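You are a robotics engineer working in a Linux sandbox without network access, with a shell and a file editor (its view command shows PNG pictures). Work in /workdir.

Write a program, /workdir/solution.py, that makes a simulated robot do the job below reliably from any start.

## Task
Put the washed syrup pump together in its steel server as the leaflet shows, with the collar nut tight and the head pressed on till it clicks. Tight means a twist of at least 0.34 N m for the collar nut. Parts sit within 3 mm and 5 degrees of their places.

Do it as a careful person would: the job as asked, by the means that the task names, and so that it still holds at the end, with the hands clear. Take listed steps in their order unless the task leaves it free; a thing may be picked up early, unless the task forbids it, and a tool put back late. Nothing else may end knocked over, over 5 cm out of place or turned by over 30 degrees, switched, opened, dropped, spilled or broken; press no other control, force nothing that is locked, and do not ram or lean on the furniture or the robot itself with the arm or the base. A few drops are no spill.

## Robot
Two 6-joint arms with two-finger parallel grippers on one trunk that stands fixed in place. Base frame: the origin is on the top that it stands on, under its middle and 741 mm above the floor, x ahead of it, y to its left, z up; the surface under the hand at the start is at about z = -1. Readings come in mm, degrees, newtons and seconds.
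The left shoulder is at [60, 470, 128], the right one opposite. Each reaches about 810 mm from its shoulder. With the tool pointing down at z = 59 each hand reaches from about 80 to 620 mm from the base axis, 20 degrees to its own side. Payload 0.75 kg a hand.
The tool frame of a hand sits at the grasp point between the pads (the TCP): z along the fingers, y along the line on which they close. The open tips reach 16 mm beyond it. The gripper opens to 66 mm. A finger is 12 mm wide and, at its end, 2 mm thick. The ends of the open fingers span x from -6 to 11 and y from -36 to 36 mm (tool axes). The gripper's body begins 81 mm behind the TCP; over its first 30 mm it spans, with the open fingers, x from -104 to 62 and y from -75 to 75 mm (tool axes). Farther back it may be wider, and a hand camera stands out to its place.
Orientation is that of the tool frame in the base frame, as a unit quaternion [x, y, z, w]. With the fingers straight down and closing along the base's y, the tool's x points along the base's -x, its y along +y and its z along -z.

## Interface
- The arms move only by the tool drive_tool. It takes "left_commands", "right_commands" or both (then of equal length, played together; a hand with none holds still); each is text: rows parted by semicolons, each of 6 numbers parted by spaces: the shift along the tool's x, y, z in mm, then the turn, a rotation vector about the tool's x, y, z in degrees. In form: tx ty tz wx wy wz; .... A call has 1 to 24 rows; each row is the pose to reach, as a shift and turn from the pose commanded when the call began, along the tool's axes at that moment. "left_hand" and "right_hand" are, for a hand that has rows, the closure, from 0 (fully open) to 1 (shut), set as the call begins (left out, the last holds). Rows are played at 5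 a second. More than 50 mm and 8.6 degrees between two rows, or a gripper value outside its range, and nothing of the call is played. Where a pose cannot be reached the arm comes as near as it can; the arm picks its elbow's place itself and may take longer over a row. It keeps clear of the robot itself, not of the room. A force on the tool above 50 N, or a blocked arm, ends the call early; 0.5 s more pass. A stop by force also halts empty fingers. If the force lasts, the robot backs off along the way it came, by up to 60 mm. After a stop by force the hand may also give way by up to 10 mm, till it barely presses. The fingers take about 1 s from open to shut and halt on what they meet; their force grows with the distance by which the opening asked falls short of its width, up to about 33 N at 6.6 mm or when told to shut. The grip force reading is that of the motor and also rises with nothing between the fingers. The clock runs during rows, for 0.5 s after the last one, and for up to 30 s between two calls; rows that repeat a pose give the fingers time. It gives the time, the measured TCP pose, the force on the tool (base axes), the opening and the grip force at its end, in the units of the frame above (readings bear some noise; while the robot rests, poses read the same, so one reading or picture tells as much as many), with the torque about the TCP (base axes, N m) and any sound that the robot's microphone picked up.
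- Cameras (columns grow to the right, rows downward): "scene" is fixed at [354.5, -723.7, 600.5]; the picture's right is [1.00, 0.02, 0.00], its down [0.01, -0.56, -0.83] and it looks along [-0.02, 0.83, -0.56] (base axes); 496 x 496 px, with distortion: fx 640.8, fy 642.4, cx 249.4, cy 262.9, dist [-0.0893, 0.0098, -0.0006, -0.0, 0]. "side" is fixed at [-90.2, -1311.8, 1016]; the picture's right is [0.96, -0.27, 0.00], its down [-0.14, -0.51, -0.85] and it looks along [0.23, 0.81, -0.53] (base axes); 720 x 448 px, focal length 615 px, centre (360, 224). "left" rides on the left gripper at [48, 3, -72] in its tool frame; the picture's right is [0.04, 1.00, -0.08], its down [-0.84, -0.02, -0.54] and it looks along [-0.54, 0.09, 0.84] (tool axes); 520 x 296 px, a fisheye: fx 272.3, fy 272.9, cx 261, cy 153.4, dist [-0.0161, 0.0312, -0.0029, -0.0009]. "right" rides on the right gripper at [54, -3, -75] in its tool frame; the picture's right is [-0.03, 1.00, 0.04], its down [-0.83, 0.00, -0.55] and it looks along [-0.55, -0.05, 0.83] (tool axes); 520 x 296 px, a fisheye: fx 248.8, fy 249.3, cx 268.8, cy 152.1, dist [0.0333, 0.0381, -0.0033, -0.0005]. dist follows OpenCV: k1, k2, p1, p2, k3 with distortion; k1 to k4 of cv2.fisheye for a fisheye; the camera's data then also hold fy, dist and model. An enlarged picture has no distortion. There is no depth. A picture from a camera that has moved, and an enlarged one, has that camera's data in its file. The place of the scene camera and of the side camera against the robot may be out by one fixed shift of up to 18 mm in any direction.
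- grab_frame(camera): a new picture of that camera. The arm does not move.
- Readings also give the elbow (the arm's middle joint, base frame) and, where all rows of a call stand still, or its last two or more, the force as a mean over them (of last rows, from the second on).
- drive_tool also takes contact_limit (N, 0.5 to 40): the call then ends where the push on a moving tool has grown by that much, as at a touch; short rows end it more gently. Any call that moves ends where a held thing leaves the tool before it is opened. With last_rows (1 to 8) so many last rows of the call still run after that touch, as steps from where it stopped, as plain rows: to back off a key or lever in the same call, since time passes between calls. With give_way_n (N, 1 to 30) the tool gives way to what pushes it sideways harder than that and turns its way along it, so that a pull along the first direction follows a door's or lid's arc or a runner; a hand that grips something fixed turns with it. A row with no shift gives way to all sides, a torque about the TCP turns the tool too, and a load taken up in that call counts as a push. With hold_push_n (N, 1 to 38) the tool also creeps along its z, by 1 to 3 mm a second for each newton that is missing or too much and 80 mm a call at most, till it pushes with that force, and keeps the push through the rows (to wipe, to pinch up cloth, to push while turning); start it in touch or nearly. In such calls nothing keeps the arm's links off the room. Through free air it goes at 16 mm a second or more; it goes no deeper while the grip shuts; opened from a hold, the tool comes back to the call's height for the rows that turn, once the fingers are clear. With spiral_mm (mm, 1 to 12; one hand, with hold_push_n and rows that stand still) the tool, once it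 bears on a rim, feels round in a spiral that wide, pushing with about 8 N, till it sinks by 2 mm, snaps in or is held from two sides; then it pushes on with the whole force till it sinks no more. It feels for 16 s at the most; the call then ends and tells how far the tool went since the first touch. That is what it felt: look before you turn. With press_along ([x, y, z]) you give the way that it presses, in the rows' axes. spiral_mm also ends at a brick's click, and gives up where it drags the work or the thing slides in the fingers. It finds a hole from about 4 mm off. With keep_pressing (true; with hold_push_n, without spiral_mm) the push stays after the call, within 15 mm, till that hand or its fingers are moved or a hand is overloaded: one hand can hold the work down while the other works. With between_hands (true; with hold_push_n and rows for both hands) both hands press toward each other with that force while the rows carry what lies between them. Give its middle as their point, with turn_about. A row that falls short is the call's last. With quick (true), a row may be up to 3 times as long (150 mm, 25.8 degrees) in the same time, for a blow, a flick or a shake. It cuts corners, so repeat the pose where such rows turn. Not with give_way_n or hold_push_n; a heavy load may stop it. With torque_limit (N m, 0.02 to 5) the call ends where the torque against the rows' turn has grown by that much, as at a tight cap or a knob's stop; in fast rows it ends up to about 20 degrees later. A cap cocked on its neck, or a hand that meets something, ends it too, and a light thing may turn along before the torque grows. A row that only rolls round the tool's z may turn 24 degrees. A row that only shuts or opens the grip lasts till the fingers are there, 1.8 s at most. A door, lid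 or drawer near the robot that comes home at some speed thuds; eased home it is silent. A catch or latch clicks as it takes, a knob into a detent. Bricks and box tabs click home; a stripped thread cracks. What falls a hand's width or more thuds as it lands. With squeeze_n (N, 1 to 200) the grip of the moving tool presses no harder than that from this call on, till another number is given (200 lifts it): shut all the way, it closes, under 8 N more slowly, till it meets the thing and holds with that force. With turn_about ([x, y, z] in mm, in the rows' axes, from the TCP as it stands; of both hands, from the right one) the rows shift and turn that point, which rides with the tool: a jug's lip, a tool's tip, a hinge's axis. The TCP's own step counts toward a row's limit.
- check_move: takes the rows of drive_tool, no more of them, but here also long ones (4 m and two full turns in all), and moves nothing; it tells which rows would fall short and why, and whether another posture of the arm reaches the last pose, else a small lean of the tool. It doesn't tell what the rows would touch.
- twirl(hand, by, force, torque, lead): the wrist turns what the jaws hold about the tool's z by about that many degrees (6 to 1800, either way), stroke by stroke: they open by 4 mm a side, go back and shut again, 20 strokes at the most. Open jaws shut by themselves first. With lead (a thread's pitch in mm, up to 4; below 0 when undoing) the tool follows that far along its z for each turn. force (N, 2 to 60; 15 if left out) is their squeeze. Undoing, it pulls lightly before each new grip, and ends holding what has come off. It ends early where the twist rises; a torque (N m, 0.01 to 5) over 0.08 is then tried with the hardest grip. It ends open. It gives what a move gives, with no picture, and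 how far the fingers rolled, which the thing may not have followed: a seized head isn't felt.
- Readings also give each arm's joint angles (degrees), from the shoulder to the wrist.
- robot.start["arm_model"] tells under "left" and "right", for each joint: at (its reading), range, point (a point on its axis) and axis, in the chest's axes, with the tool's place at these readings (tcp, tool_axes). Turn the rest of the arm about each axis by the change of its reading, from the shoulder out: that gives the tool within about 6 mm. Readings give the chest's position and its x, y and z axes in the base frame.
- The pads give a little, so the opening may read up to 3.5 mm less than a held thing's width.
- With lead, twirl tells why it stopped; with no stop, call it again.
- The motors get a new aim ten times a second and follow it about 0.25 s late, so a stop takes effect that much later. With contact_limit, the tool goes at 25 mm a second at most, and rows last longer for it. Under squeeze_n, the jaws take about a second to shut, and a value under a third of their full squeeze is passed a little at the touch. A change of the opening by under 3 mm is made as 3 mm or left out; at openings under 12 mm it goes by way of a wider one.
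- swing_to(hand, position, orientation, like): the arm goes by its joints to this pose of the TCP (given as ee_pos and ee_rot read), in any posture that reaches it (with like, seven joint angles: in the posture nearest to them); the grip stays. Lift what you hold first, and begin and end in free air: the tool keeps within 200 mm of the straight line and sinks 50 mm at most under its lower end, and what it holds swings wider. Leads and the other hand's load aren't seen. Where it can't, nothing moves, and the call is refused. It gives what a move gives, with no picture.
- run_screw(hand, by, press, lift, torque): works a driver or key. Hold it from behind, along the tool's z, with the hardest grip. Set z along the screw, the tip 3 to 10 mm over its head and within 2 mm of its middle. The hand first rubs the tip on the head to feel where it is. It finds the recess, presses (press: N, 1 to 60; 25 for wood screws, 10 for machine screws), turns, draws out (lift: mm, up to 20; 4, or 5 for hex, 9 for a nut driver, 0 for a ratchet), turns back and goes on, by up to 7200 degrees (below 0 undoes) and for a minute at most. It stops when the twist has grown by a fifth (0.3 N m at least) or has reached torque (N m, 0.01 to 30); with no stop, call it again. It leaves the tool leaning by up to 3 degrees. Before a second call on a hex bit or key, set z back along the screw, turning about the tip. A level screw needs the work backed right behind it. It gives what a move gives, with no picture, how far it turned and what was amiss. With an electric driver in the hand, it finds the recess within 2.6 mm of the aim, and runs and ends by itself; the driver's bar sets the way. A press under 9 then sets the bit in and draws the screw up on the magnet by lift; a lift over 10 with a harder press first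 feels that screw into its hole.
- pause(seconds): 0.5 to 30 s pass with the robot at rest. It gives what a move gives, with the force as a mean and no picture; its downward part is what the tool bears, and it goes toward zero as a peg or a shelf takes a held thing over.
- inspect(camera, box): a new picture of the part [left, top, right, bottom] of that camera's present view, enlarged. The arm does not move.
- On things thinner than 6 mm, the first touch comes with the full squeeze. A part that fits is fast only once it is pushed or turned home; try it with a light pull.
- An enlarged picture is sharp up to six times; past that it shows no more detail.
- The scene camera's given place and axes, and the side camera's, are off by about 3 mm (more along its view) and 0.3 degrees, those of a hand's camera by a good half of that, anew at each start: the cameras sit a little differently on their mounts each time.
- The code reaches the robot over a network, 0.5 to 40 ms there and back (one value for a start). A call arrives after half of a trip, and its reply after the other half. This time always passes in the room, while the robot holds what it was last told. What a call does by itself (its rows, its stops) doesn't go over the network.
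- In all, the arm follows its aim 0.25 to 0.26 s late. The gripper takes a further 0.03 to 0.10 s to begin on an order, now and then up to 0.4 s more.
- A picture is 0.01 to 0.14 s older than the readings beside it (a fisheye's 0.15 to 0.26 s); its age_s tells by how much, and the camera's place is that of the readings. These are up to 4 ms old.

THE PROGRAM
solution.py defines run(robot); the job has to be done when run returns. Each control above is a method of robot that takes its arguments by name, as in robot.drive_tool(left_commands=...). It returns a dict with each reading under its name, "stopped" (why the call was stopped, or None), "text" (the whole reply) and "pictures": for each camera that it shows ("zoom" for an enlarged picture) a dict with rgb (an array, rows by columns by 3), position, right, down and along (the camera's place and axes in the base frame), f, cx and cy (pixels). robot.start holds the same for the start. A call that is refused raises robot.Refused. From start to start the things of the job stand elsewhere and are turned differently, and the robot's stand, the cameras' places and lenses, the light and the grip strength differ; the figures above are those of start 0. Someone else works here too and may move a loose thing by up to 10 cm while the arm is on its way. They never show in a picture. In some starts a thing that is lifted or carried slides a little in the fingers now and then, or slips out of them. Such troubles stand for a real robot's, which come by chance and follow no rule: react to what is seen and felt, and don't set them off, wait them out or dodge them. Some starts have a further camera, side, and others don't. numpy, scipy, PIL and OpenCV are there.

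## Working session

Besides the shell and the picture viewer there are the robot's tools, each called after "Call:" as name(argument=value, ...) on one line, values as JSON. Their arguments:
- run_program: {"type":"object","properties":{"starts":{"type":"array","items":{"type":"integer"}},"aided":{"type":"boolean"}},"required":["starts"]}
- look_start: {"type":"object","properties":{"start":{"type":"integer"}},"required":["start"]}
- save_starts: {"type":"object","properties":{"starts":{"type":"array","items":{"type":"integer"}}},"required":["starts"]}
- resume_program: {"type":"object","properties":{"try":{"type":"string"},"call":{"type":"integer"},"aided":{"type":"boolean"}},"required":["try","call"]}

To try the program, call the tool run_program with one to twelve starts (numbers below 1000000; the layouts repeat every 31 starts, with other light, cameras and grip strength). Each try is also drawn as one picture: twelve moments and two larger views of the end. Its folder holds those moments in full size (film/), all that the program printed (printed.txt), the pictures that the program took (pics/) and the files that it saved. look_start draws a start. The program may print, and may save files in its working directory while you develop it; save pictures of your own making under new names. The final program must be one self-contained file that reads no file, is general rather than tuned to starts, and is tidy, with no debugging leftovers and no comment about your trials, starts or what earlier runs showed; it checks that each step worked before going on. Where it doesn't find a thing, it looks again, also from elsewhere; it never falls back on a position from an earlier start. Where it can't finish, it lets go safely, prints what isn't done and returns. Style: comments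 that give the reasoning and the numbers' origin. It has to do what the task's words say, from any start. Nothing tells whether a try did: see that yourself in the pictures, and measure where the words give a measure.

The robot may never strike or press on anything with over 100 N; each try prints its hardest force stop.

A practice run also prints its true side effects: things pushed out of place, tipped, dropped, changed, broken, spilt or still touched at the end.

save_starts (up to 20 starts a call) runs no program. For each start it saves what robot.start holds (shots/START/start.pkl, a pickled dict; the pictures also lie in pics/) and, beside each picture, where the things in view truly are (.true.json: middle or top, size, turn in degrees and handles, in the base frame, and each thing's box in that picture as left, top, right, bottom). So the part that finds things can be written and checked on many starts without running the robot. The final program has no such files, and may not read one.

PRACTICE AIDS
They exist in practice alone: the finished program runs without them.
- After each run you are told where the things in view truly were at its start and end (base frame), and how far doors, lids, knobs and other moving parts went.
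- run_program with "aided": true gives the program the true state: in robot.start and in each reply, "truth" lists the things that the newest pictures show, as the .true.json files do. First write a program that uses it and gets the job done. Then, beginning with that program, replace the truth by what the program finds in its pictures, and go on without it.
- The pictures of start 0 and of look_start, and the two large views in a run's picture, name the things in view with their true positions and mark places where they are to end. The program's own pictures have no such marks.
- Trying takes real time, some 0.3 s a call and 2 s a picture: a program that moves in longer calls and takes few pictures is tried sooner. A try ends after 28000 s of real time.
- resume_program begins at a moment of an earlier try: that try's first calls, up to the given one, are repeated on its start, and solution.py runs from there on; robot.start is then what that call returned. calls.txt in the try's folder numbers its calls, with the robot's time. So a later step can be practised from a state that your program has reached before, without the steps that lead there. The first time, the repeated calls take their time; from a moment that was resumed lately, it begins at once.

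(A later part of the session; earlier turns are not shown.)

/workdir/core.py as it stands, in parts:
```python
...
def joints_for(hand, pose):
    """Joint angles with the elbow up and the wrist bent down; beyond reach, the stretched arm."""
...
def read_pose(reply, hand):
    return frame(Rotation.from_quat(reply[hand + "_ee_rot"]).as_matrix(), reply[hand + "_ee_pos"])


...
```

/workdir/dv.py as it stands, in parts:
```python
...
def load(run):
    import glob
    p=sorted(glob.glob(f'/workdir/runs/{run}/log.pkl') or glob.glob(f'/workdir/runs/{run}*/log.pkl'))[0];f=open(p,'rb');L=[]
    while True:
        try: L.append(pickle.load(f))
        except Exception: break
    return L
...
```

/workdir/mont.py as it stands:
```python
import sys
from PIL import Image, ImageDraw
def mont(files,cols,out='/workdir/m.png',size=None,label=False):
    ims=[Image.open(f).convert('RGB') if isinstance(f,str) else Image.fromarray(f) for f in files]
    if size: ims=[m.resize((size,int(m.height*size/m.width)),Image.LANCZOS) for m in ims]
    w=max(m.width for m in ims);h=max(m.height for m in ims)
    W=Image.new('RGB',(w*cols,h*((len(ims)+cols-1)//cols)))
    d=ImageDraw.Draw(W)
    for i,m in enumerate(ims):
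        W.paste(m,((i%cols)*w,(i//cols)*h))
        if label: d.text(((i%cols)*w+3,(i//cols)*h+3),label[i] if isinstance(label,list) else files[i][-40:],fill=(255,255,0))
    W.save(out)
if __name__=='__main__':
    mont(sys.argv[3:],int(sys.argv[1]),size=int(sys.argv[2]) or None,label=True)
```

```bash
cd /workdir && cat src/p6_find.py
```

```text
# ---------------------------------------------------------------------------------------------
# Looking: finding the parts, and what else stands on the table
# ---------------------------------------------------------------------------------------------

# Each shape's colour, and points of it that show that colour however it is turned.
LOOKS = {
    "server": ("dark", circle(30, 97, 8)), "closed": ("plain", circle(45, 100, 12)),
    "lid": ("plain", circle(45, 10, 12)), "cylinder": ("plain", np.linspace(10 * UP, 95 * UP, 8)),
    "ball": ("busy", circle(3, 6.35, 6)), "spring": ("busy", np.vstack([circle(8, 12, 5), circle(8, 32, 5)])),
    "plunger": ("plain", np.linspace(5 * UP, 95 * UP, 8)), "nut": ("dark", circle(19, 22, 8)),
    "ring": ("red", circle(11, 12, 8)), "head": ("orange", circle(14, 28, 8)),
}
# Plain parts come first: they correct the camera's place, and their pixels need no other explanation.
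PLAIN_PARTS = ("server", "head", "ring", "nut", "lid", "cylinder", "plunger")
FAINT_PARTS = ("spring", "inlet ball", "outlet ball")


def table_grid(low, high, spacing, z):
    """Points of a level grid, indexed by x and then y."""
    axes = (np.arange(a, b, spacing) for a, b in zip(low, high))
    return np.stack(np.meshgrid(*axes, z, indexing="ij"), -1)[:, :, 0]


class View:
    """A whole picture of a camera, with its pixels sorted by colour.

    Colours count against the green table's own, which takes out the camera's cast.
    """

    def __init__(self, scene, picture, table_tone=None):
        self.scene, self.picture = scene, picture
        blurred = cv2.GaussianBlur(picture.rgb.astype(np.float32), (0, 0), 1.0)
        red, green, blue = np.log(blurred + 4).transpose(2, 0, 1)
        tones = np.dstack([red - green, blue - green, green])
        self.table_tone = self.commonest_green(tones) if table_tone is None else table_tone
        redder, bluer, lighter = (tones - self.table_tone).transpose(2, 0, 1)
        # Grey and white things are about 0.12 redder than the table. Mirrors show by contrast alone.
        contrast = cv2.morphologyEx(green, cv2.MORPH_GRADIENT, np.ones((3, 3)))
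        self.table = ((abs(redder) < 0.055) & (abs(bluer) < 0.08) & (lighter > -0.7) & (contrast < 0.09)
                      & (blurred.min(axis=2) < 240))
        plain = ~self.table & (abs(redder - 0.1) < 0.22) & (abs(bluer - 0.05) < 0.3)
        self.colours = {"plain": plain, "dark": plain & (lighter < -0.2), "pale": plain & (lighter > -0.3),
                        "busy": plain & (contrast > 0.06), "red": (redder > 0.35) & (bluer > -0.3),
                        "orange": (redder > 0.18) & (bluer < -0.1)}

    def commonest_green(self, tones):
        points = table_grid((100, -400), (450, 400), 8, self.scene.table).reshape(-1, 3)
        pixels = self.pixels(points[~self.scene.hidden(self.picture, points)])
        tones = self.picture.lookup(tones, pixels[self.picture.holds(pixels)])
        return np.median(tones[tones[:, 0] <= np.percentile(tones[:, 0], 60)], axis=0)

    def pixels(self, points):
        return self.picture.project(apply(inverse(self.scene.eye(self.picture)), points))

    def shows(self, mask, points):
        pixels = self.pixels(points)
        return self.picture.holds(pixels, 1) & self.picture.lookup(mask, pixels)

    def likely_spots(self, name, kind):
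        """Spots on the table where the colours suit a part, and how well."""
        scene, shape, (colour, body) = self.scene, SHAPES[kind], LOOKS[kind]
        mask, body = self.colours[colour], scene.scale * body
        spots = table_grid((50, -640), (700, 640), np.clip(shape.radius / 8, 1.5, 4), scene.table).reshape(-1, 3)
        spots = spots[self.shows(mask, spots + body[0]) | self.shows(mask, spots + body[len(body) // 2])]
        inside = self.shows(mask, spots[:, None] + body).mean(axis=1)
        # A real part has table round its foot; one printed on a leaflet has not.
        around = self.shows(self.table, spots[:, None] + circle(shape.girth + 8, 0, 16)).mean(axis=1)
        keep = (inside > 0.6) & (around > 0.15)
        keep[keep] = ~scene.hidden(self.picture, spots[keep] + body.mean(axis=0), scene.stack(name))
        for other, parent in scene.parent.items():
            if parent == "table" and other != name:
                keep &= norm(spots - scene.pose(other)[:3, 3], axis=1) > 0.9 * (shape.girth + shape_of(other).girth)
        return spots[keep], (inside + around)[keep] / 2

    def outline_scores(self, shape, spots, yaw):
        """For a part at each of some nearby spots, how much of its outline lies on edges."""
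        eye, axes, middle = self.scene.eye(self.picture), rot_z(yaw), spots.mean(axis=0)
        points, tangents, _ = shape.edges((eye[:3, 3] - middle) @ axes / self.scene.scale)
        every = slice(None, None, len(points) // 60 + 1)
        points, tangents = self.scene.scale * points[every] @ axes.T, tangents[every] @ axes.T
        normals = self.picture.normals(apply(inverse(eye), middle + points), tangents @ eye[:3, :3])
        pixels = self.picture.project(apply(inverse(eye), spots[:, None] + points))
        return (self.picture.holds(pixels)
                * np.exp(-0.5 * (self.picture.edge_distance(pixels, normals) / 1.5) ** 2)).mean(axis=1)

    def sightings(self, name):
        """Where a part seems to stand: (score, pose), the likeliest first."""
        kind = "closed" if len(self.scene.stack(name)) > 1 else name.split()[-1]
        shape, (spots, merit), found = SHAPES[kind], self.likely_spots(name, kind), []
        yaws = np.arange(0, shape.period, 5) if shape.period and name in PLAIN_PARTS else [0]
        tiles = np.floor(spots[:, :2] / 60) @ (1, 100)   # within a tile the same edges show
        for tile, yaw in itertools.product(np.unique(tiles), yaws):
            near = spots[tiles == tile]
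            scores = 0.4 * merit[tiles == tile] + 0.6 * self.outline_scores(shape, near, yaw)
            found += [(scores[k], yaw, *near[k]) for k in np.argsort(-scores)[:40] if scores[k] > 0.55]
        best = []
        for score, yaw, *place in sorted(found, reverse=True):
            if len(best) < 4 and all(norm(pose[:3, 3] - place) > 2 * shape.girth for _, pose in best):
                best.append((score, frame(rot_z(yaw), place)))
        return best


def widened(cells, steps):
    """A mask grown by that many cells, or shrunk if they are below zero."""
    if steps < 0:
        return ~widened(~cells, -steps)
    return cv2.distanceTransform(np.uint8(~cells), cv2.DIST_L2, 5) <= steps


class Relief:
    """The height of all that stands on the table besides the pump's parts."""

    CELL, LOW, HIGH = 5.0, (0, -760), (860, 760)
    SMALL, TALL = 110, 295   # no other thing, and no leaflet, is higher
    SLANT = 17.0             # a leaflet's face leans back by this much

    def __init__(self, scene, views):
        self.grid = grid = table_grid(self.LOW, self.HIGH, self.CELL, scene.table)
        bare = np.any([view.shows(view.table, grid) for view in views], axis=0)
        covered, pale = np.zeros_like(bare), np.zeros_like(bare)
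        for view in views:
            explained = widened(scene.hidden(view.picture, grid.reshape(-1, 3)).reshape(bare.shape), 2.5)
            covered |= view.shows(~view.table, grid) & ~explained & ~bare
            pale |= view.shows(view.colours["pale"], grid) & ~explained & ~bare
        covered &= widened(widened(covered, -1), 1.5)   # specks are deep shadow
        # A thing is no higher than the lowest line of sight that passes over it to the table.
        levels = np.arange(self.CELL, self.SMALL + 1, self.CELL)
        clear = np.any([view.shows(view.table, grid[covered][:, None] + levels[:, None] * UP) for view in views], axis=0)
        clear[:, -1] = True
        self.heights = np.zeros(bare.shape)
        self.heights[covered] = levels[clear.argmax(axis=1)]
        # Only a leaflet covers a pale patch 150 mm wide. Its corners lie 21 cells from that core.
        core = widened(widened(widened(pale, 4), -4) & ~bare, -15) & (grid[..., 0] > 350)
        self.raise_leaflets(widened(core, 24) & widened(widened(~bare, -1.5), 2.5) & ~bare, bare)
        self.clear(scene)

    def raise_leaflets(self, cells, bare):
        """They stand upright all round, but slant back from a straight side of over 300 mm."""
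        points, border = self.grid[cells], self.grid[cells & np.roll(bare, 1, axis=0)]
        heights = np.full(len(points), float(self.TALL))
        for _ in range(3):
            sides = []
            for yaw in np.arange(-70, 70, 0.5):
                depths = border @ rot_z(yaw)[:, 0]
                on_line = abs(depths[:, None] - depths) < self.CELL
                sides += [(row.sum(), yaw, row) for row in on_line[np.argsort(on_line.sum(axis=1))[-1:]]]
            if not sides:
                break
            _, yaw, on_line = max(sides, key=lambda side: side[0])
            side, local = border[on_line] @ rot_z(yaw), points @ rot_z(yaw)
            border = border[~on_line]
            if len(np.unique(side[:, 1] // 10)) > 30:
                depths = local[:, 0] - side[:, 0].mean() + self.CELL
                behind = (depths > -self.CELL) & (abs(local[:, 1, None] - side[:, 1]).min(axis=1) < 30)
                heights[behind] = np.clip(depths[behind] / np.tan(np.radians(self.SLANT)), 10, heights[behind])
        self.heights[cells] = heights

    def clear(self, scene):
        """Leave out the parts that are known by now, and work out the distances."""
        for name, parent in scene.parent.items():
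            if parent == "table":
                local = apply(inverse(scene.pose(name)), self.grid.reshape(-1, 3)) / scene.scale
                gaps = np.min([shape_of(name).distance(local + z * UP) for z in (8, 20)], axis=0)
                self.heights[gaps.reshape(self.heights.shape) < 9] = 0
        solid = self.heights[..., None] > np.arange(0, self.TALL + 70, self.CELL)
        self.field = self.CELL * np.where(solid, 0.5 - distance_transform_edt(solid),
                                          distance_transform_edt(~solid) - 0.5).astype(np.float32)

    def distance(self, points):
        return map_coordinates(self.field, ((points - self.grid[0, 0]) / self.CELL).T, order=1, mode="nearest")


class Eyes:
    """Takes the pictures and feeds them to the filter."""

    def __init__(self, robot, scene):
        self.robot, self.scene, self.table_tones = robot, scene, {}
        self.lenses = {camera: Picture(camera, data) for camera, data in robot.start["pictures"].items()}
        for hand in HANDS:
            scene.see(self.lenses[hand], hand)   # the fingers tell how the camera sits on its bracket

    def view(self, camera):
        data = self.robot.grab_frame(camera=camera)["pictures"][camera]
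        view = View(self.scene, Picture(camera, data, self.scene.q.get(camera)), self.table_tones.get(camera))
        self.table_tones[camera] = view.table_tone
        return view

    def zoom(self, camera, points, margin=8):
        """An enlarged picture that holds these points, or None if the camera does not see them."""
        lens = self.lenses[camera]
        pixels = lens.project(apply(inverse(self.scene.eye(lens)), points))
        pixels = pixels[lens.holds(pixels, -25)]
        if not len(pixels):
            return None
        middle = (pixels.min(axis=0) + pixels.max(axis=0)) / 2
        half = max(np.ptp(pixels, axis=0).max() / 2 + margin, lens.size[0] / 12)   # sharp up to six times
        low, high = np.maximum(middle - half, 0), np.minimum(middle + half, lens.size)
        reply = self.robot.inspect(camera=camera, box=[int(v) for v in (*low, *high)])
        return Picture(camera, reply["pictures"]["zoom"])

    def skin(self, *names):
        return np.vstack([self.scene.points(name, shape_of(name).skin) for name in names])

    def doubt_grip(self, name, times=1.0):
        """A held part may slide between the pads and turn about their axis."""
        middle = grasp_of(name).height * self.scene.scale * UP
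        self.scene.loosen(name, times * np.array([1.0, 0.1, 1.0, 0.7, 2.0, 1.0]), middle)

    def insist(self, picture, name):
        """Fit a part. If it is not quite where expected, allow for a knock or a slide."""
        scene, before = self.scene, self.scene.snapshot()
        fit = scene.see(picture, name)
        if fit.sure or fit.samples < 50:
            return fit
        first = scene.snapshot()
        scene.revert(before)
        if scene.parent[name] in HANDS:
            self.doubt_grip(name, 4)
        elif scene.parent[name] == "table":
            scene.loosen(name, [6, 6, 0, 0, 0, 10 if name in PLAIN_PARTS else 90])
        else:
            scene.shaken(4)
            scene.loosen(name, [1, 1, 5, 2, 2, 5])
        second = scene.see(picture, name)
        if second.sure:
            return second
        scene.revert(first)
        return fit

    def see_all(self, picture, named=()):
        """Fit the named parts and the plain ones that show as well, those with most edges first."""
        scene = self.scene
        counts = {name: len(scene.samples(picture, name, scene.state)[1])
                  for name in scene.parent if name in PLAIN_PARTS or name in named}
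        return {name: self.insist(picture, name) if name in named else scene.see(picture, name)
                for name in sorted(counts, key=lambda name: (name in FAINT_PARTS, -counts[name]))
                if counts[name] >= 40 or name in named}

    def look(self, camera, *names, points=None, margin=10):
        """Fit parts in an enlarged picture of them, or of these points."""
        picture = self.zoom(camera, self.skin(*names) if points is None else points, margin)
        return dict.fromkeys(names, Fit()) if picture is None else self.see_all(picture, names)

    def confirm(self, view, name, pose, anew):
        """Check a sighting in an enlarged picture, and keep it if it holds."""
        scene, picture, before = self.scene, view.picture, self.scene.snapshot()
        pixel = view.pixels(pose[:3, 3] + scene.scale * shape_of(name).height / 2 * UP)
        twins = [other for other in FAINT_PARTS if other != name and shape_of(other) is shape_of(name)]
        if any(scene.parent.get(twin) == "table" and scene.sighted(picture, twin, pixel).surprise < 3 for twin in twins):
            return False
        if anew:
            yaw = heading(pose[:, 0])
            if name == "server" and name in scene.parent:   # keep its sides as they were counted
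                yaw = heading(scene.pose(name)[:, 0]) + wrap(yaw - heading(scene.pose(name)[:, 0]), 90)
            scene.put(name, "table", frame(rot_z(yaw), (*pose[:2, 3], 0)), [150, 150, 0, 0, 0, 5 if name in PLAIN_PARTS else 90])
        guess = scene.sighted(picture, name, pixel)
        if guess.surprise < 4:
            scene.state, scene.spread = guess.state, guess.spread
            enlarged = self.zoom(picture.camera, self.skin(name))
            if enlarged is not None and scene.see(enlarged, name).sure:
                return True
        scene.revert(before)
        return False

    def search(self, view, missing):
        """Look for the missing parts, and strike those found off the list. The others correct the map."""
        scene = self.scene
        for name in (*PLAIN_PARTS, *FAINT_PARTS):
            if name in missing:
                if any(self.confirm(view, name, pose, True) for _, pose in view.sightings(name)):
                    missing.remove(name)
            elif name in PLAIN_PARTS and scene.parent.get(name) == "table":
                if not view.picture.holds(scene.middle_in(view.picture, name)[0]):
                    continue
                if scene.doubt_in(view.picture, name) < 4:
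                    scene.see(view.picture, name)
                else:
                    any(self.confirm(view, name, pose, False) for _, pose in view.sightings(name))
```

Call:
run_program(starts=[31,36], aided=true)

```text
start 31: the program ran to its end; ended at 1007 s after 824 calls; force stops 0; side effects: none; picture: runs/028_start31/film.png
truly, at the start (base frame, mm): syrup server middle [210.0, -220.0, 48.0], turned 171.0 degrees; server lid middle [376.0, 213.0, 14.0], turned 129.0 degrees; pump cylinder middle [425.0, -15.0, 49.0], turned 98.0 degrees; valve ball middle [278.0, 126.0, 6.0], turned 143.0 degrees; pump spring middle [514.0, 163.0, 21.0], turned 98.0 degrees; pump plunger middle [325.0, 95.0, 50.0], turned 1.0 degrees; portion ring middle [374.0, -103.0, 6.0], turned -32.0 degrees; valve ball middle [211.0, -37.0, 6.0], turned 92.0 degrees; collar nut middle [409.0, -187.0, 10.0], turned -19.0 degrees; pump head middle [151.0, 29.0, 14.0], turned -66.0 degrees; ball rest middle [291.0, -3.0, 3.0], turned -94.0 degrees; scrap tray middle [334.0, -402.0, 9.0], turned -107.0 degrees; leaflet middle [652.0, 49.0, 123.0], turned -87.0 degrees; letter tile middle [293.0, 342.0, 6.0], turned -58.0 degrees; leaflet middle [597.0, -492.0, 123.0], turned -119.0 degrees; letter tile middle [206.0, 345.0, 6.0], turned -100.0 degrees
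truly, at the end (base frame, mm): syrup server middle [210.0, -220.0, 48.0], turned 171.0 degrees; server lid middle [210.0, -219.0, 104.0], turned 82.0 degrees; pump cylinder middle [210.0, -219.0, 78.0], turned 111.0 degrees; valve ball middle [278.0, 126.0, 6.0], turned 143.0 degrees; pump spring middle [210.0, -218.0, 62.0], turned 46.0 degrees; pump plunger middle [211.0, -218.0, 134.0], turned -5.0 degrees; portion ring middle [374.0, -103.0, 6.0], turned -32.0 degrees; collar nut middle [409.0, -187.0, 10.0], turned -19.0 degrees; pump head middle [154.0, 17.0, 14.0], turned -68.0 degrees; letter tile middle [204.0, 481.0, 6.0], turned -95.0 degrees; letter tile middle [342.0, 465.0, 6.0], turned -128.0 degrees; letter board middle [338.0, 704.0, 8.0], turned -87.0 degrees; letter tile middle [416.0, 483.0, 6.0], turned -83.0 degrees; letter tile middle [222.0, 407.0, 6.0], turned -1.0 degrees; scrap tray middle [334.0, -402.0, 9.0], turned -107.0 degrees; letter tile middle [385.0, 403.0, 6.0], turned 25.0 degrees
#113 lid TROUBLE stopped in row 4 (right hand): the arm was blocked; the commanded pose is now the measured
#118 lid TROUBLE stopped in row 4 (right hand): the arm was blocked; the commanded pose is now the measured
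#123 lid TROUBLE stopped in row 4 (right hand): the arm was blocked; the commanded pose is now the measured
#365 inlet ball TROUBLE the inlet ball is not where it was
#373 inlet ball TROUBLE the inlet ball is not where it was
Not done: plunger, nut, ring, outlet ball, head (the plunger does not sit right).

start 36: the program ran to its end; ended at 276 s after 222 calls; force stops 0; side effects: none; picture: runs/028_start36/film.png
truly, at the start (base frame, mm): syrup server middle [243.0, -392.0, 40.0], turned 89.0 degrees; server lid middle [140.0, -49.0, 7.0], turned -3.0 degrees; pump cylinder middle [368.0, -25.0, 41.0], turned 155.0 degrees; valve ball middle [497.0, -202.0, -2.0], turned 160.0 degrees; pump spring middle [291.0, 33.0, 13.0], turned -4.0 degrees; pump plunger middle [406.0, -379.0, 42.0], turned -110.0 degrees; portion ring middle [136.0, -210.0, -1.0], turned -179.0 degrees; valve ball middle [446.0, -248.0, -2.0], turned 70.0 degrees; collar nut middle [389.0, -305.0, 3.0], turned 34.0 degrees; pump head middle [386.0, -482.0, 6.0], turned -145.0 degrees; letter board middle [366.0, 471.0, 1.0], turned -156.0 degrees; letter tile middle [438.0, 303.0, -1.0], turned -43.0 degrees; letter tile middle [300.0, 271.0, -1.0], turned -88.0 degrees; letter tile middle [541.0, 254.0, -1.0], turned -140.0 degrees; letter tile middle [351.0, 201.0, -1.0], turned -140.0 degrees; letter tile middle [487.0, 203.0, -1.0], turned -55.0 degrees
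truly, at the end (base frame, mm): syrup server middle [243.0, -392.0, 40.0], turned 89.0 degrees; server lid middle [198.0, -61.0, 7.0], turned -43.0 degrees; pump cylinder middle [368.0, -25.0, 41.0], turned 155.0 degrees; valve ball middle [497.0, -202.0, -2.0], turned 160.0 degrees; pump spring middle [291.0, 33.0, 13.0], turned -4.0 degrees; pump plunger middle [406.0, -379.0, 42.0], turned -110.0 degrees; portion ring middle [136.0, -210.0, -1.0], turned -179.0 degrees; valve ball middle [446.0, -248.0, -2.0], turned 70.0 degrees; collar nut middle [389.0, -305.0, 3.0], turned 34.0 degrees; pump head middle [386.0, -482.0, 6.0], turned -145.0 degrees; letter board middle [366.0, 471.0, 1.0], turned -156.0 degrees; scrap tray middle [143.0, -629.0, 3.0], turned -85.0 degrees; leaflet middle [505.0, -746.0, 116.0], turned -107.0 degrees; letter tile middle [300.0, 271.0, -1.0], turned -88.0 degrees; letter tile middle [438.0, 303.0, -1.0], turned -43.0 degrees
#79 lid TROUBLE the server is not where it was
#95 lid TROUBLE the server is not where it was
#111 lid TROUBLE the server is not where it was
#127 lid TROUBLE the server is not where it was
#144 lid TROUBLE the server is not where it was
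#160 lid TROUBLE the server is not where it was
#176 lid TROUBLE the server is not where it was
#192 lid TROUBLE the server is not where it was
Not done: lid, cylinder, inlet ball, spring, plunger, nut, ring, outlet ball, head (the server is not where it was).
```

```bash
cd /workdir && sed -n '/CK lid/,/TROUBLE/p' runs/028_start36/dev.txt | cut -c1-170; echo ------; grep -v '^  #.* [lrs] ' runs/028_start31/dev.txt | sed -n '/CK lid/,$p' | cut -c1-190 | head -130
```

```text
CK lid call 54
#54 direct lid ['right', 109.0, 10] 
  #59 r lid:84/270/4.3
  #61 r lid:81/261/1.8
  #63 r lid:86/254/1.5
  #74 r lid:81/242/0.5
#74 take lid open 42.0 lean/twist [  8.4 -22.5] mid [3.04 0.11 7.9 ] 
#74 fetch lid  
  #78 r lid:79/242/0.3 plu:71/85/1.3
  #79 r lid:75/228/1.0 rin:87/122/1.2 plu:54/84/1.2 ser:0/0/0.0!
#79 enter raised Lost('the server is not where it was')
#79 seat raised Lost('the server is not where it was')
TROUBLE lid the server is not where it was
------
CK lid call 52
#52 direct lid None 
#52 direct lid ['right', 82.0, 26] 
#52 spot_for left lid [[156.0, 184.0, -5.0], -56.0] 
#52 relay lid ['left', -39.0, 10] 
#73 take lid open 42.3 lean/twist [ 8.8 76.9] mid [3.62 0.2  8.17] 
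#73 direct lid ['right', 82.0, 26] 
#73 spot_for left lid [[156.0, 184.0, -4.0], -56.0] 
#83 press firm True miss [-0.15 -1.36  4.83  0.09  0.03  0.42] F [-1.6, 4.7, 15.3] 
#88 set_down lid  
#88 direct lid ['right', 82.0, 26] 
#111 take lid open 43.4 lean/twist [ 24.6 -60.3] mid [ 1.5  -0.02  8.13] 
#111 fetch lid  cpu12
#113 heard None stopped stopped in row 4 (right hand): the arm was blocked; the commanded pose is now the measured one
#113 enter raised Trouble('stopped in row 4 (right hand): the arm was blocked; the commanded pose is now the measured one')
#113 seat raised Trouble('stopped in row 4 (right hand): the arm was blocked; the commanded pose is now the measured one')
TROUBLE lid stopped in row 4 (right hand): the arm was blocked; the commanded pose is now the measured one
#116 fetch lid  
#118 heard None stopped stopped in row 4 (right hand): the arm was blocked; the commanded pose is now the measured one
#118 enter raised Trouble('stopped in row 4 (right hand): the arm was blocked; the commanded pose is now the measured one')
#118 seat raised Trouble('stopped in row 4 (right hand): the arm was blocked; the commanded pose is now the measured one')
TROUBLE lid stopped in row 4 (right hand): the arm was blocked; the commanded pose is now the measured one
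#121 fetch lid  
#123 heard None stopped stopped in row 4 (right hand): the arm was blocked; the commanded pose is now the measured one
#123 enter raised Trouble('stopped in row 4 (right hand): the arm was blocked; the commanded pose is now the measured one')
#123 seat raised Trouble('stopped in row 4 (right hand): the arm was blocked; the commanded pose is now the measured one')
TROUBLE lid stopped in row 4 (right hand): the arm was blocked; the commanded pose is now the measured one
#126 fetch lid  
#132 check_mouth lid off [ 5.64  2.51 22.42] tilt 20.6 
#135 check_mouth lid off [0.56 0.29 5.52] tilt 2.8 
#142 check_mouth lid off [0.78 0.49 2.44] tilt 0.5 
#151 check_mouth lid off [1.2  0.42 3.68] tilt 0.2 
#160 check_mouth lid off [0.35 0.06 2.7 ] tilt 0.6 
#162 press firm False miss [ 0.78  0.47  0.43  0.08 -0.15  0.16] F [0.7, 0.2, -0.8] 
#162 enter lid  
#163 press firm False miss [ 0.96  0.49  0.13  0.12 -0.25  0.17] F [-1.3, 0.4, -1.1] 
#166 seat lid  
#168 check_seat lid z 90.4 off [ 0.29 -0.95] tilt 1.2 yaw 0.1 seated True TRUE [([210.0, -220.0, 104.0], 82.0, 0, [89.0, 119.0])] 
CK cylinder call 168
#168 direct cylinder ['right', 51.0, 15] 
#187 take cylinder open 40.9 lean/twist [ 14.7 -50.9] mid [ 3.1  -0.07  9.77] 
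#187 fetch cylinder  
#193 check_mouth cylinder off [10.68 -1.01 17.16] tilt 0.9 
#196 check_mouth cylinder off [-0.44  0.82  2.69] tilt 0.5 
#198 check_mouth cylinder off [-0.14 -0.17  2.75] tilt 0.5 
#203 press firm False miss [-0.11 -0.74 -0.21  0.55 -0.3  -0.26] F [-1.7, -1.2, -0.7] 
#203 enter cylinder  
#228 press firm False miss [-1.33 -0.72 -0.32  0.2  -0.05  0.04] F [-4.2, -3.1, 4.8] 
#231 seat cylinder  
#233 check_seat cylinder z -62.4 off [ 1.69 -2.03] tilt 0.5 yaw 16.4 seated False TRUE [([211.0, -219.0, 78.0], 105.0, 0, [28.0, 128.0])] 
#233 direct cylinder ['right', 29.0, 15] 
#250 take cylinder open 43.0 lean/twist [ 14.5 -19.8] mid [ 4.01 -0.34  9.61] 
#250 fetch cylinder  
#250 press firm False miss [-1.   -0.67 -2.91  0.07 -0.22  0.01] F [-0.3, -0.1, 4.1] 
#253 seat cylinder  
#255 check_seat cylinder z -62.5 off [ 1.15 -1.71] tilt 0.4 yaw 15.8 seated False TRUE [([211.0, -220.0, 78.0], 105.0, 0, [28.0, 128.0])] 
#255 direct cylinder ['right', 29.0, 15] 
#270 take cylinder open 43.0 lean/twist [ 15.2 -21.1] mid [ 4.41 -0.23  9.76] 
#270 fetch cylinder  
#270 press firm False miss [-0.87 -0.78 -2.92  0.08 -0.1  -0.  ] F [0.5, 0.6, 1.4] 
#273 seat cylinder  
#275 check_seat cylinder z -62.6 off [ 1.42 -1.51] tilt 0.5 yaw 15.8 seated False TRUE [([211.0, -219.0, 78.0], 105.0, 0, [28.0, 128.0])] 
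#275 direct cylinder ['right', 29.0, 15] 
#294 take cylinder open 43.0 lean/twist [ 16.8 -21.2] mid [ 3.62 -0.25  9.22] 
#294 fetch cylinder  
#294 press firm False miss [-1.02 -0.94 -3.14  0.11 -0.04 -0.  ] F [1.6, 5.3, 1.4] 
#297 seat cylinder  
#299 check_seat cylinder z -63.1 off [ 1.78 -1.36] tilt 0.5 yaw 15.7 seated False TRUE [([211.0, -219.0, 78.0], 105.0, 0, [28.0, 128.0])] 
#299 direct cylinder ['right', 29.0, 15] 
#315 take cylinder open 43.0 lean/twist [ 14.6 -20.7] mid [ 4.42 -0.31  9.3 ] 
#315 fetch cylinder  
#315 press firm False miss [-0.9  -0.96 -3.33  0.32 -0.29  0.01] F [-0.9, -1.1, 4.1] 
#318 seat cylinder  
#320 check_seat cylinder z -63.1 off [ 1.63 -1.34] tilt 0.5 yaw 15.9 seated False TRUE [([211.0, -219.0, 78.0], 105.0, 0, [28.0, 128.0])] 
#320 direct cylinder ['right', 29.0, 15] 
#338 take cylinder open 43.0 lean/twist [ 14.4 -21.4] mid [ 4.45 -0.24  9.17] 
#338 fetch cylinder  
#338 press firm False miss [-0.71 -1.09 -2.97  0.42 -0.08 -0.  ] F [1.9, 4.5, -0.4] 
#341 seat cylinder  
#343 check_seat cylinder z -62.9 off [ 1.4  -1.36] tilt 0.4 yaw 15.9 seated True TRUE [([211.0, -219.0, 78.0], 105.0, 0, [28.0, 128.0])] 
CK inletball call 343
#343 direct inlet ball ['right', 70.0, 0] 
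#359 take inlet ball open 11.2 lean/twist [  0.7 -70.3] mid [ 3.77 -0.04 11.28] 
#359 fetch inlet ball  
#365 check_mouth raised Lost('the inlet ball is not where it was')
#365 enter raised Lost('the inlet ball is not where it was')
#365 seat raised Lost('the inlet ball is not where it was')
TROUBLE inlet ball the inlet ball is not where it was
#368 fetch inlet ball  
#373 check_mouth raised Lost('the inlet ball is not where it was')
#373 enter raised Lost('the inlet ball is not where it was')
#373 seat raised Lost('the inlet ball is not where it was')
TROUBLE inlet ball the inlet ball is not where it was
#376 fetch inlet ball  
#381 check_mouth inlet ball off [11.9  -1.45 22.67] tilt 0.7 
#384 check_mouth inlet ball off [1.34 0.53 4.79] tilt 0.5 
#393 check_mouth inlet ball off [-0.7  -0.14  1.39] tilt 1.1 
#401 check_mouth inlet ball off [0.21 0.02 3.15] tilt 0.5 
#402 press firm False miss [-3.08  0.05  0.41 -0.38  0.2   0.07] F [-0.1, 0.6, 1.7] 
#402 enter inlet ball  
#402 press firm False miss [-3.08  0.03  0.41 -0.38  0.2  -0.01] F [-0.1, 0.6, 1.7] 
#403 heard thud stopped 
#405 seat inlet ball  
#410 check_seat inlet ball z 6.0 off [ 1.29 -0.25] tilt 0.3 yaw -3.1 seated True TRUE [([278.0, 126.0, 6.0], 143.0, 0, [-1.0, 12.0]), ([210.0, -219.0, 40.0], -61.0, 90, [31.0, 49.0])] 
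CK spring call 410
#410 direct spring None 
#410 direct spring ['right', 71.0, 15] 
#410 spot_for left spring [[204.0, -40.0, -4.0], -74.0] 
#410 relay spring ['left', -34.0, 26] 
#427 take spring open 24.8 lean/twist [ 25.8 118.8] mid [3.66 0.11 7.61] 
#427 direct spring ['right', 71.0, 15] 
#427 spot_for left spring [[204.0, -40.0, -4.0], -74.0] 
#441 press firm True miss [ 0.01 -1.07  5.05 -0.2  -0.16 -0.1 ] F [-0.4, 0.8, 9.2] 
#446 set_down spring  
#446 direct spring ['right', 71.0, 15] 
#470 take spring open 24.8 lean/twist [ 13.4 151.1] mid [3.56 0.08 8.25] 
#470 fetch spring  cpu21
#476 check_mouth spring off [12.55 -0.64 21.61] tilt 0.4 
#479 check_mouth spring off [1.1  0.39 1.63] tilt 0.3 
#488 check_mouth spring off [-0.27 -0.28  3.74] tilt 1.0 
#497 check_mouth spring off [0.55 0.5  3.02] tilt 1.1 
#506 check_mouth spring off [0.25 0.06 2.57] tilt 1.2 
#516 press firm False miss [-0.29  0.06  0.57  0.01 -0.06  0.28] F [0.0, -0.3, 2.5] 
#516 enter spring  
#522 press firm False miss [-0.5  -0.44 -0.28  0.22  0.07  0.06] F [-0.8, 1.0, 3.3] 
#525 seat spring  
#530 check_seat spring z 12.4 off [2.81 0.8 ] tilt 0.6 yaw -2.6 seated True TRUE [([209.0, -218.0, 61.0], 46.0, 0, [40.0, 83.0])] 
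CK plunger call 530
#530 direct plunger ['right', 65.0, 20] 
#550 take plunger open 16.8 lean/twist [ 19.3 -64.5] mid [ 4.84 -0.07  8.93] 
```

```bash
cd /workdir && cat rp.py dv.py | head -70; grep -v '^  #.* [lrs] ' runs/028_start31/dev.txt | sed -n '/CK plunger/,$p' | cut -c1-170 | head -40
```

```text
"""replay a logged run through the filter, up to a call"""
from dv import *
def pic_of(L,i):
    name,kw,r=L[i];cam=kw['camera']
    return Picture(cam,dec(r['pictures'].get('zoom') or r['pictures'][cam]))
def start_of(L):
    s=dict(L[0][2]);s['pictures']={k:dec(p) for k,p in s['pictures'].items()};return s
def state_at(L,i):
    j=i
    while 'left_ee_pos' not in L[j][2]: j-=1
    return L[j][2]
from core import *
import pickle,json,time
from mont import mont
np.set_printoptions(precision=3,suppress=True,linewidth=200)
NAME={'syrup server':'server','server lid':'lid','pump cylinder':'cylinder','pump spring':'spring','pump plunger':'plunger','collar nut':'nut','portion ring':'ring','pump head':'head'}
def true_parts(things):
    out={};s=[t['size'][0]/93.3 if 0 else t['size'][1]/93.3 for t in things if t['name']=='pump head'];s=s[0] if s else 1
    balls=['inlet ball','outlet ball']
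    for t in things:
        n=NAME.get(t['name']) or (balls.pop(0) if t['name']=='valve ball' and balls else None)
        if not n: continue
        c=np.array(t['centre'],float);yaw=t['yaw']
        if n=='head': c=c+rot_z(yaw)@[0,24*s,0];yaw-=90
        out[n]=(c[0],c[1],yaw,t['foot_top_z'][0],t['tilt'])
    return out
def start_truth(st):
    th={}
    for c in('scene','side','left','right'):
        try:
            for t in json.load(open(f'/workdir/shots/{st}/pics/000_{c}.true.json'))['things']: th[(t['name'],tuple(t['centre']))]=t
        except FileNotFoundError: pass
    return list(th.values())
def draw(sc,pic,names,k=1,im=None):
    im=cv2.resize(pic.rgb,None,fx=k,fy=k,interpolation=cv2.INTER_CUBIC) if im is None else im
    for n in names:
        o,P,N,c=sc.samples(pic,n,sc.state)
        if not len(P): continue
        u=pic.project(P);d,f=pic.nearest_edge(u,N,2.0)
        for a,ok in zip(u,f&(abs(d)<1.3)):
            cv2.circle(im,tuple(int(v) for v in np.round(((a+0.5)*k-0.5)*8)),7,(0,255,0) if ok else (255,0,255),-1,cv2.LINE_AA,3)
    return im
def load(run):
    import glob
    p=sorted(glob.glob(f'/workdir/runs/{run}/log.pkl') or glob.glob(f'/workdir/runs/{run}*/log.pkl'))[0];f=open(p,'rb');L=[]
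    while True:
        try: L.append(pickle.load(f))
        except Exception: break
    return L
def dec(p): return p if p['rgb'].ndim==3 else dict(p,rgb=cv2.imdecode(p['rgb'],cv2.IMREAD_COLOR))
CK plunger call 530
#530 direct plunger ['right', 65.0, 20] 
#550 take plunger open 16.8 lean/twist [ 19.3 -64.5] mid [ 4.84 -0.07  8.93] 
#550 fetch plunger  
#556 check_mouth plunger off [11.23 -2.18 20.74] tilt 0.3 
#559 check_mouth plunger off [-0.35  1.04  4.42] tilt 0.1 
#563 check_mouth plunger off [-0.04 -0.31  2.58] tilt 0.3 
#570 press firm False miss [ 0.04 -0.73  0.54  0.87 -0.46 -0.13] F [-1.8, -2.0, 9.4] 
#570 enter plunger  
#599 press firm True miss [ 0.48  0.39  3.12  0.06 -0.18  0.29] F [0.0, -0.9, 21.7] 
#603 seat plunger  
#605 check_seat plunger z 55.5 off [ 2.11 -0.32] tilt 0.7 yaw 3.1 seated False TRUE [([210.0, -219.0, 134.0], -5.0, 1, [83.0, 185.0])] 
#605 direct plunger ['right', 59.0, 15] 
#622 take plunger open 16.8 lean/twist [ 16.1 -64.4] mid [ 1.69 -0.02  6.11] 
#622 fetch plunger  
#633 press firm True miss [ 1.51  1.26  3.16 -0.21  0.69  0.04] F [-0.8, -2.4, 21.2] 
#637 seat plunger  
#639 check_seat plunger z 54.8 off [2.65 0.36] tilt 1.0 yaw 3.2 seated False TRUE [([210.0, -218.0, 134.0], -5.0, 1, [83.0, 185.0])] 
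#639 direct plunger ['right', 59.0, 15] 
#657 take plunger open 16.8 lean/twist [ 16.5 -65.3] mid [ 1.9  -0.02  5.29] 
#657 fetch plunger  
#667 press firm True miss [ 0.96  1.14  3.16 -0.41  0.41  0.07] F [-3.0, -2.8, 20.6] 
#671 seat plunger  
#673 check_seat plunger z 55.0 off [3.07 0.64] tilt 1.0 yaw 3.1 seated False TRUE [([210.0, -218.0, 134.0], -5.0, 1, [83.0, 185.0])] 
#673 direct plunger ['right', 59.0, 15] 
#689 take plunger open 16.8 lean/twist [ 15.6 -65. ] mid [2.52 0.03 6.1 ] 
#689 fetch plunger  
#700 press firm True miss [ 0.9   1.49  2.93 -0.2  -0.19 -0.08] F [-1.0, -1.5, 23.1] 
#704 seat plunger  
#706 check_seat plunger z 54.2 off [2.45 1.02] tilt 1.3 yaw 2.9 seated False TRUE [([209.0, -218.0, 134.0], -5.0, 1, [83.0, 185.0])] 
#706 direct plunger ['right', 59.0, 15] 
#721 take plunger open 16.8 lean/twist [ 15.8 -64.9] mid [ 1.21 -0.06  6.34] 
#721 fetch plunger  
#732 press firm True miss [ 1.17  1.61  2.74 -0.39  0.48 -0.1 ] F [-0.9, -1.3, 23.4] 
#736 seat plunger  
#738 check_seat plunger z 55.2 off [2.75 0.29] tilt 0.9 yaw 3.1 seated False TRUE [([210.0, -218.0, 134.0], -5.0, 1, [83.0, 185.0])] 
#738 direct plunger ['right', 59.0, 15] 
#752 take plunger open 16.8 lean/twist [ 15.8 -64.1] mid [ 2.11 -0.03  5.7 ] 
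#752 fetch plunger  
#757 press firm True miss [ 1.33  1.65  3.39 -0.03 -0.19  0.09] F [-2.7, -3.6, 18.2] 
```

```bash
cd /workdir && python3 mont.py 3 520 runs/028_start36/v0078.jpg runs/028_start36/v0079.jpg runs/028_start31/v0111.jpg runs/028_start31/v0130.jpg runs/028_start31/v0131.jpg runs/028_start31/v0132.jpg; ls runs/028_start31/*.jpg | tr '\n' ' ' | sed 's#runs/028_start31/##g'
```

```text
v0007.jpg v0008.jpg v0009.jpg v0010.jpg v0011.jpg v0012.jpg v0013.jpg v0014.jpg v0015.jpg v0016.jpg v0021.jpg v0040.jpg v0059.jpg v0061.jpg v0063.jpg v0073.jpg v0078.jpg v0088.jpg v0096.jpg v0098.jpg v0100.jpg v0111.jpg v0130.jpg v0131.jpg v0132.jpg v0135.jpg v0142.jpg v0151.jpg v0160.jpg v0167.jpg v0168.jpg v0173.jpg v0175.jpg v0177.jpg v0187.jpg v0191.jpg v0192.jpg v0193.jpg v0196.jpg v0198.jpg v0232.jpg v0233.jpg v0238.jpg v0240.jpg v0242.jpg v0250.jpg v0254.jpg v0255.jpg v0260.jpg v0262.jpg v0264.jpg v0270.jpg v0274.jpg v0275.jpg v0280.jpg v0282.jpg v0284.jpg v0294.jpg v0298.jpg v0299.jpg v0304.jpg v0306.jpg v0308.jpg v0315.jpg v0319.jpg v0320.jpg v0325.jpg v0327.jpg v0329.jpg v0338.jpg v0342.jpg v0343.jpg v0348.jpg v0350.jpg v0352.jpg v0359.jpg v0363.jpg v0364.jpg v0365.jpg v0371.jpg v0372.jpg v0373.jpg v0379.jpg v0380.jpg v0381.jpg v0384.jpg v0393.jpg v0401.jpg v0406.jpg v0410.jpg v0417.jpg v0419.jpg v0421.jpg v0427.jpg v0432.jpg v0446.jpg v0456.jpg v0458.jpg v0460.jpg v0470.jpg v0474.jpg v0475.jpg v0476.jpg v0479.jpg v0488.jpg v0497.jpg v0506.jpg v0526.jpg v0530.jpg v0535.jpg v0537.jpg v0539.jpg v0550.jpg v0554.jpg v0555.jpg v0556.jpg v0559.jpg v0563.jpg v0604.jpg v0605.jpg v0610.jpg v0612.jpg v0614.jpg v0622.jpg v0638.jpg v0639.jpg v0644.jpg v0646.jpg v0648.jpg v0657.jpg v0672.jpg v0673.jpg v0678.jpg v0680.jpg v0682.jpg v0689.jpg v0705.jpg v0706.jpg v0711.jpg v0713.jpg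 v0715.jpg v0721.jpg v0737.jpg v0738.jpg v0743.jpg v0745.jpg v0747.jpg v0752.jpg v0762.jpg v0763.jpg v0768.jpg v0770.jpg v0772.jpg v0777.jpg v0786.jpg v0787.jpg v0792.jpg v0794.jpg v0796.jpg v0804.jpg v0821.jpg v0822.jpg 
```

View /workdir/m.png

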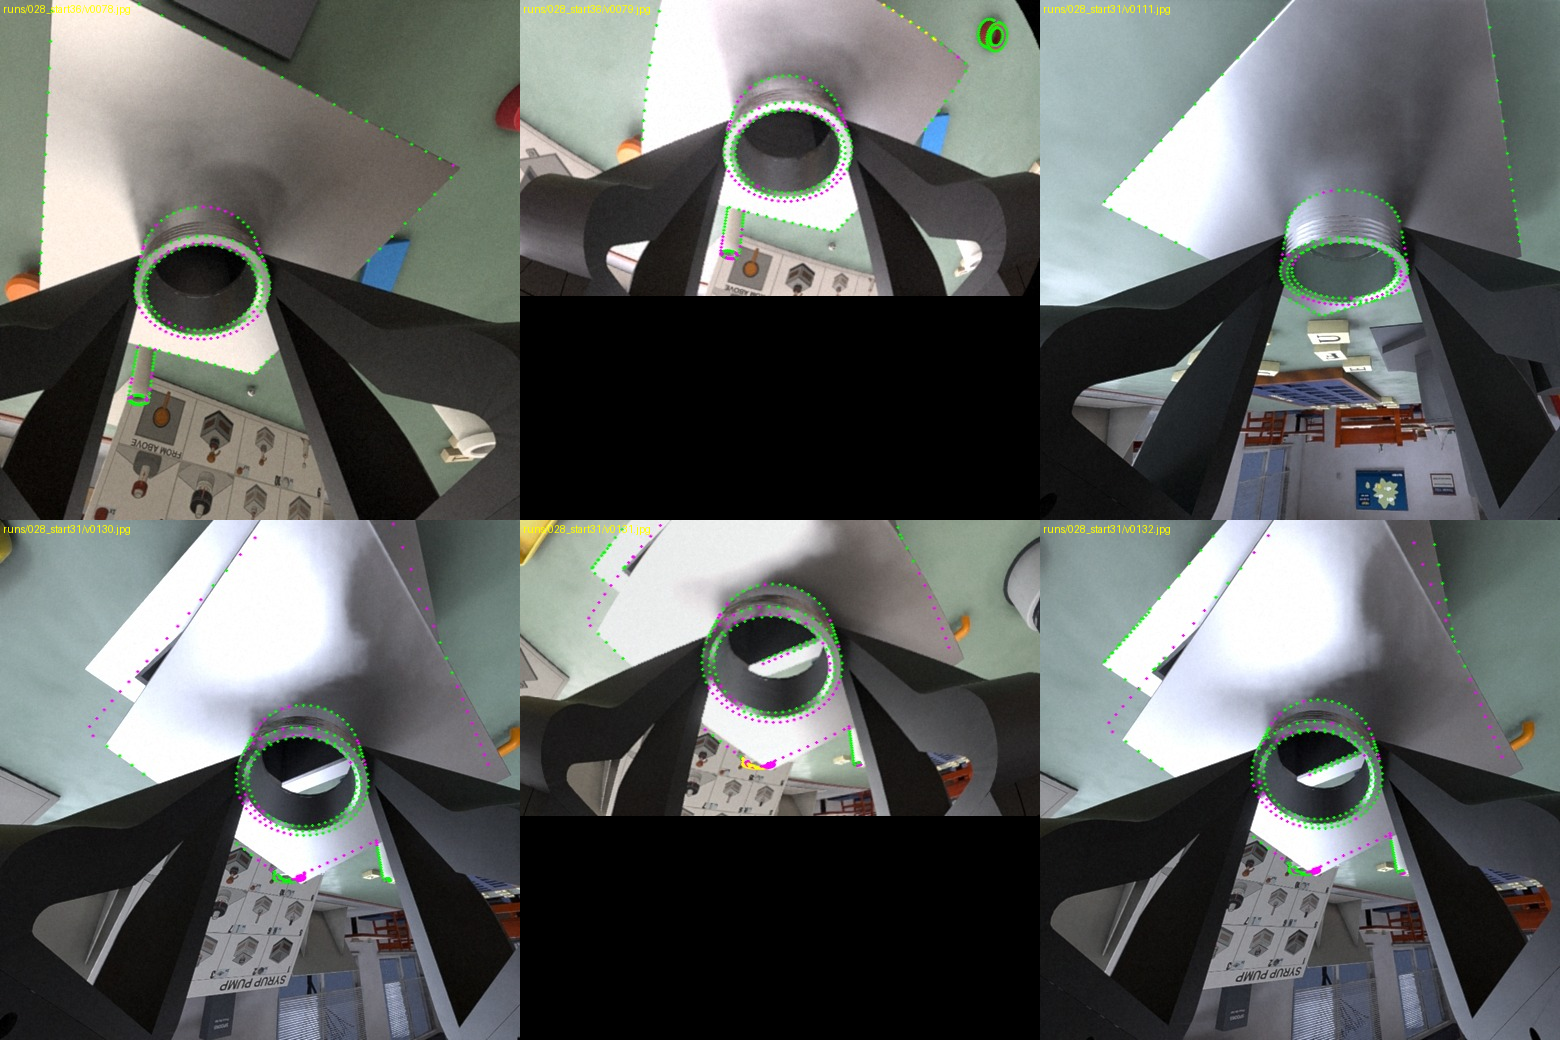

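```bash
cd /workdir && cat > sh.py <<'EOF'
from dv import *
import sys
L=load(sys.argv[1]);a,b=int(sys.argv[2]),int(sys.argv[3])
for i in range(a,b+1):
    n,kw,r=L[i]
    if n!='drive_tool': print(i,n,kw.get('camera'));continue
    h='left' if 'left_commands' in kw else 'right'
    rows=kw[h+'_commands'].split(';')
    print(i,h[0],len(rows),'last',np.round(np.array(rows[-1].split(),float),1),{k:v for k,v in kw.items() if 'comm' not in k},'t',r['t'],r[h+'_ee_pos'],np.round(joints_for(h,read_pose(r,h)),1),'F',r[h+'_force'],'M',r[h+'_moment'],'o',r[h+'_opening'],(r['stopped'] or '')[:16],r.get('heard') or '')
EOF
python3 sh.py 028_start31 107 129
```

```text
107 r 4 last [ 8.2  0.1  7.2 -0.   1.7  0. ] {} t 165.6 [155.5, 176.7, 30.5] [81.2 52.3 47.7  1.5 55.1 -1.9] F [-0.6, 1.5, 1.6] M [-0.07, -0.03, -0.01] o 60.9  
108 r 4 last [ 2.4 -0.1 -0.   0.   0.7  0.5] {} t 166.9 [155.1, 174.3, 27.3] [81.2 52.6 47.5  1.5 55.9 -2. ] F [-0.8, -7.6, 0.9] M [0.15, 0.02, 0.01] o 60.9  
109 r 5 last [0. 0. 0. 0. 0. 0.] {'squeeze_n': 200, 'right_hand': 1.0} t 168.8 [154.7, 173.9, 27.2] [81.2 52.6 47.4  1.6 56.1 -1.5] F [0.4, 1.1, 3.2] M [-0.08, 0.09, 0.0] o 43.4  
110 r 6 last [-28.5   0.7 -52.   -0.   -2.7  -0.4] {} t 170.6 [154.1, 174.6, 47.8] [81.3 52.6 43.4  1.4 61.  -1.5] F [0.2, -0.6, -6.7] M [0.15, -0.04, 0.04] o 43.4  
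111 inspect right
112 r 5 last [-17.6   1.5 -63.7  -0.3   3.   -0.4] {} t 172.5 [151.5, 164.9, 126.3] [81.3 51.9 29.2  1.6 77.8 -1.7] F [-0.2, -4.8, -6.4] M [0.07, -0.08, -0.02] o 43.4  
113 r 18 last [ 346.8 -103.8 -162.5   13.1   -1.9   28.6] {} t 173.6 [167.4, 125.9, 41.0] [79.4 47.9 51.5  1.3 67.  -0.5] F [-1.5, -7.1, -3.3] M [0.06, -0.09, -0.01] o 43.4 stopped in row 4 
114 r 2 last [0. 0. 0. 0. 0. 0.] {} t 174.5 [167.0, 125.7, 37.4] [79.4 48.5 51.1  1.2 67.4 -0.5] F [-1.7, -7.8, -4.0] M [0.09, -0.1, -0.03] o 43.4  
115 r 4 last [0. 0. 0. 0. 0. 0.] {} t 175.8 [167.0, 125.7, 37.4] [79.4 48.5 51.1  1.2 67.4 -0.5] F [-1.3, -9.2, -4.0] M [0.12, -0.04, 0.0] o 43.4  
116 r 6 last [-14.1   1.5 -57.5  -0.1  -0.5  -0.6] {} t 177.5 [166.8, 126.1, 80.1] [79.5 48.4 42.8  1.2 76.8 -0.7] F [-0.9, -5.3, -6.2] M [0.11, -0.02, -0.02] o 43.4  
117 r 4 last [ -1.9   1.2 -49.4  -0.1   2.7  -0.4] {} t 179.0 [163.9, 117.1, 144.0] [79.6 48.  31.2  1.2 89.7 -0.8] F [-1.6, -10.6, -6.0] M [0.13, -0.07, -0.04] o 43.4  
118 r 15 last [326.7 -97.2 -72.1   8.8 -12.2  27.5] {} t 180.2 [180.4, 71.6, 48.8] [77.1 43.4 57.4  1.  76.2  0.2] F [-2.4, -6.9, -5.2] M [0.09, -0.05, -0.01] o 43.4 stopped in row 4 
119 r 2 last [0. 0. 0. 0. 0. 0.] {} t 181.1 [179.8, 72.1, 45.8] [77.2 44.  56.9  1.  76.5  0. ] F [-2.5, -7.5, -3.6] M [0.07, -0.01, -0.04] o 43.0  
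120 r 4 last [0. 0. 0. 0. 0. 0.] {} t 182.4 [179.8, 72.1, 45.8] [77.2 44.  56.9  1.  76.5  0. ] F [-1.6, -8.0, -3.9] M [0.13, -0.07, 0.0] o 43.0  
121 r 6 last [ -3.7   1.5 -57.5  -0.1  -0.5  -0.8] {} t 184.1 [178.9, 71.9, 83.8] [77.3 44.  49.6  1.  85.3 -0.5] F [-0.3, -2.1, -5.9] M [0.16, -0.03, -0.01] o 43.0  
122 r 4 last [ -2.3   0.9 -50.4  -0.    2.6  -0.7] {} t 185.6 [179.5, 74.3, 154.4] [ 77.2  48.4  27.8   1.1 103.3  -1.1] F [-2.6, -9.1, -7.0] M [0.17, -0.01, -0.04] o 43.0  
123 r 13 last [288.5 -88.6  -3.2   5.7 -23.4  26.1] {} t 186.8 [194.9, 16.9, 53.3] [74.2 38.8 65.2  0.8 81.9  1.8] F [-1.7, -6.7, -3.9] M [0.11, -0.06, -0.06] o 43.4 stopped in row 4 
124 r 2 last [0. 0. 0. 0. 0. 0.] {} t 187.7 [194.6, 17.3, 50.7] [74.2 39.3 64.7  0.9 82.3  1.6] F [-1.4, -7.3, -3.7] M [0.15, -0.12, -0.02] o 43.4  
125 r 4 last [0. 0. 0. 0. 0. 0.] {} t 189.0 [194.6, 17.3, 50.7] [74.2 39.3 64.7  0.9 82.3  1.6] F [-2.2, -6.8, -4.0] M [0.13, -0.07, 0.02] o 43.4  
126 r 6 last [  5.1   0.7 -54.8  -0.   -0.2  -0.7] {} t 190.7 [193.9, 16.3, 83.0] [74.3 39.2 58.8  0.9 90.3  0.9] F [0.0, -0.6, -6.3] M [0.15, -0.08, -0.01] o 43.4  
127 r 4 last [  6.7   0.4 -51.4   0.1   2.6  -0.7] {} t 192.2 [194.3, 17.7, 157.3] [ 74.2  39.5  44.    1.2 105.    0.4] F [-3.1, -9.0, -7.2] M [0.13, -0.08, -0.02] o 43.4  
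128 r 11 last [227.3 -82.2  38.1   2.8 -31.8  22.1] {} t 194.9 [209.2, -225.1, 151.3] [ 60.  -25.7 132.8  -2.5  50.5   9.5] F [3.0, 2.7, -2.3] M [-0.15, 0.08, 0.0] o 43.4  
129 r 4 last [ 3.8  2.5  5.8 -0.  -0.6 -0.8] {} t 196.2 [206.4, -224.4, 144.8] [ 60.9 -25.7 134.3  -3.2  48.6  10.1] F [0.8, 4.2, -2.7] M [-0.13, 0.05, -0.03] o 43.0  
```

View /workdir/runs/028_start31/film.png

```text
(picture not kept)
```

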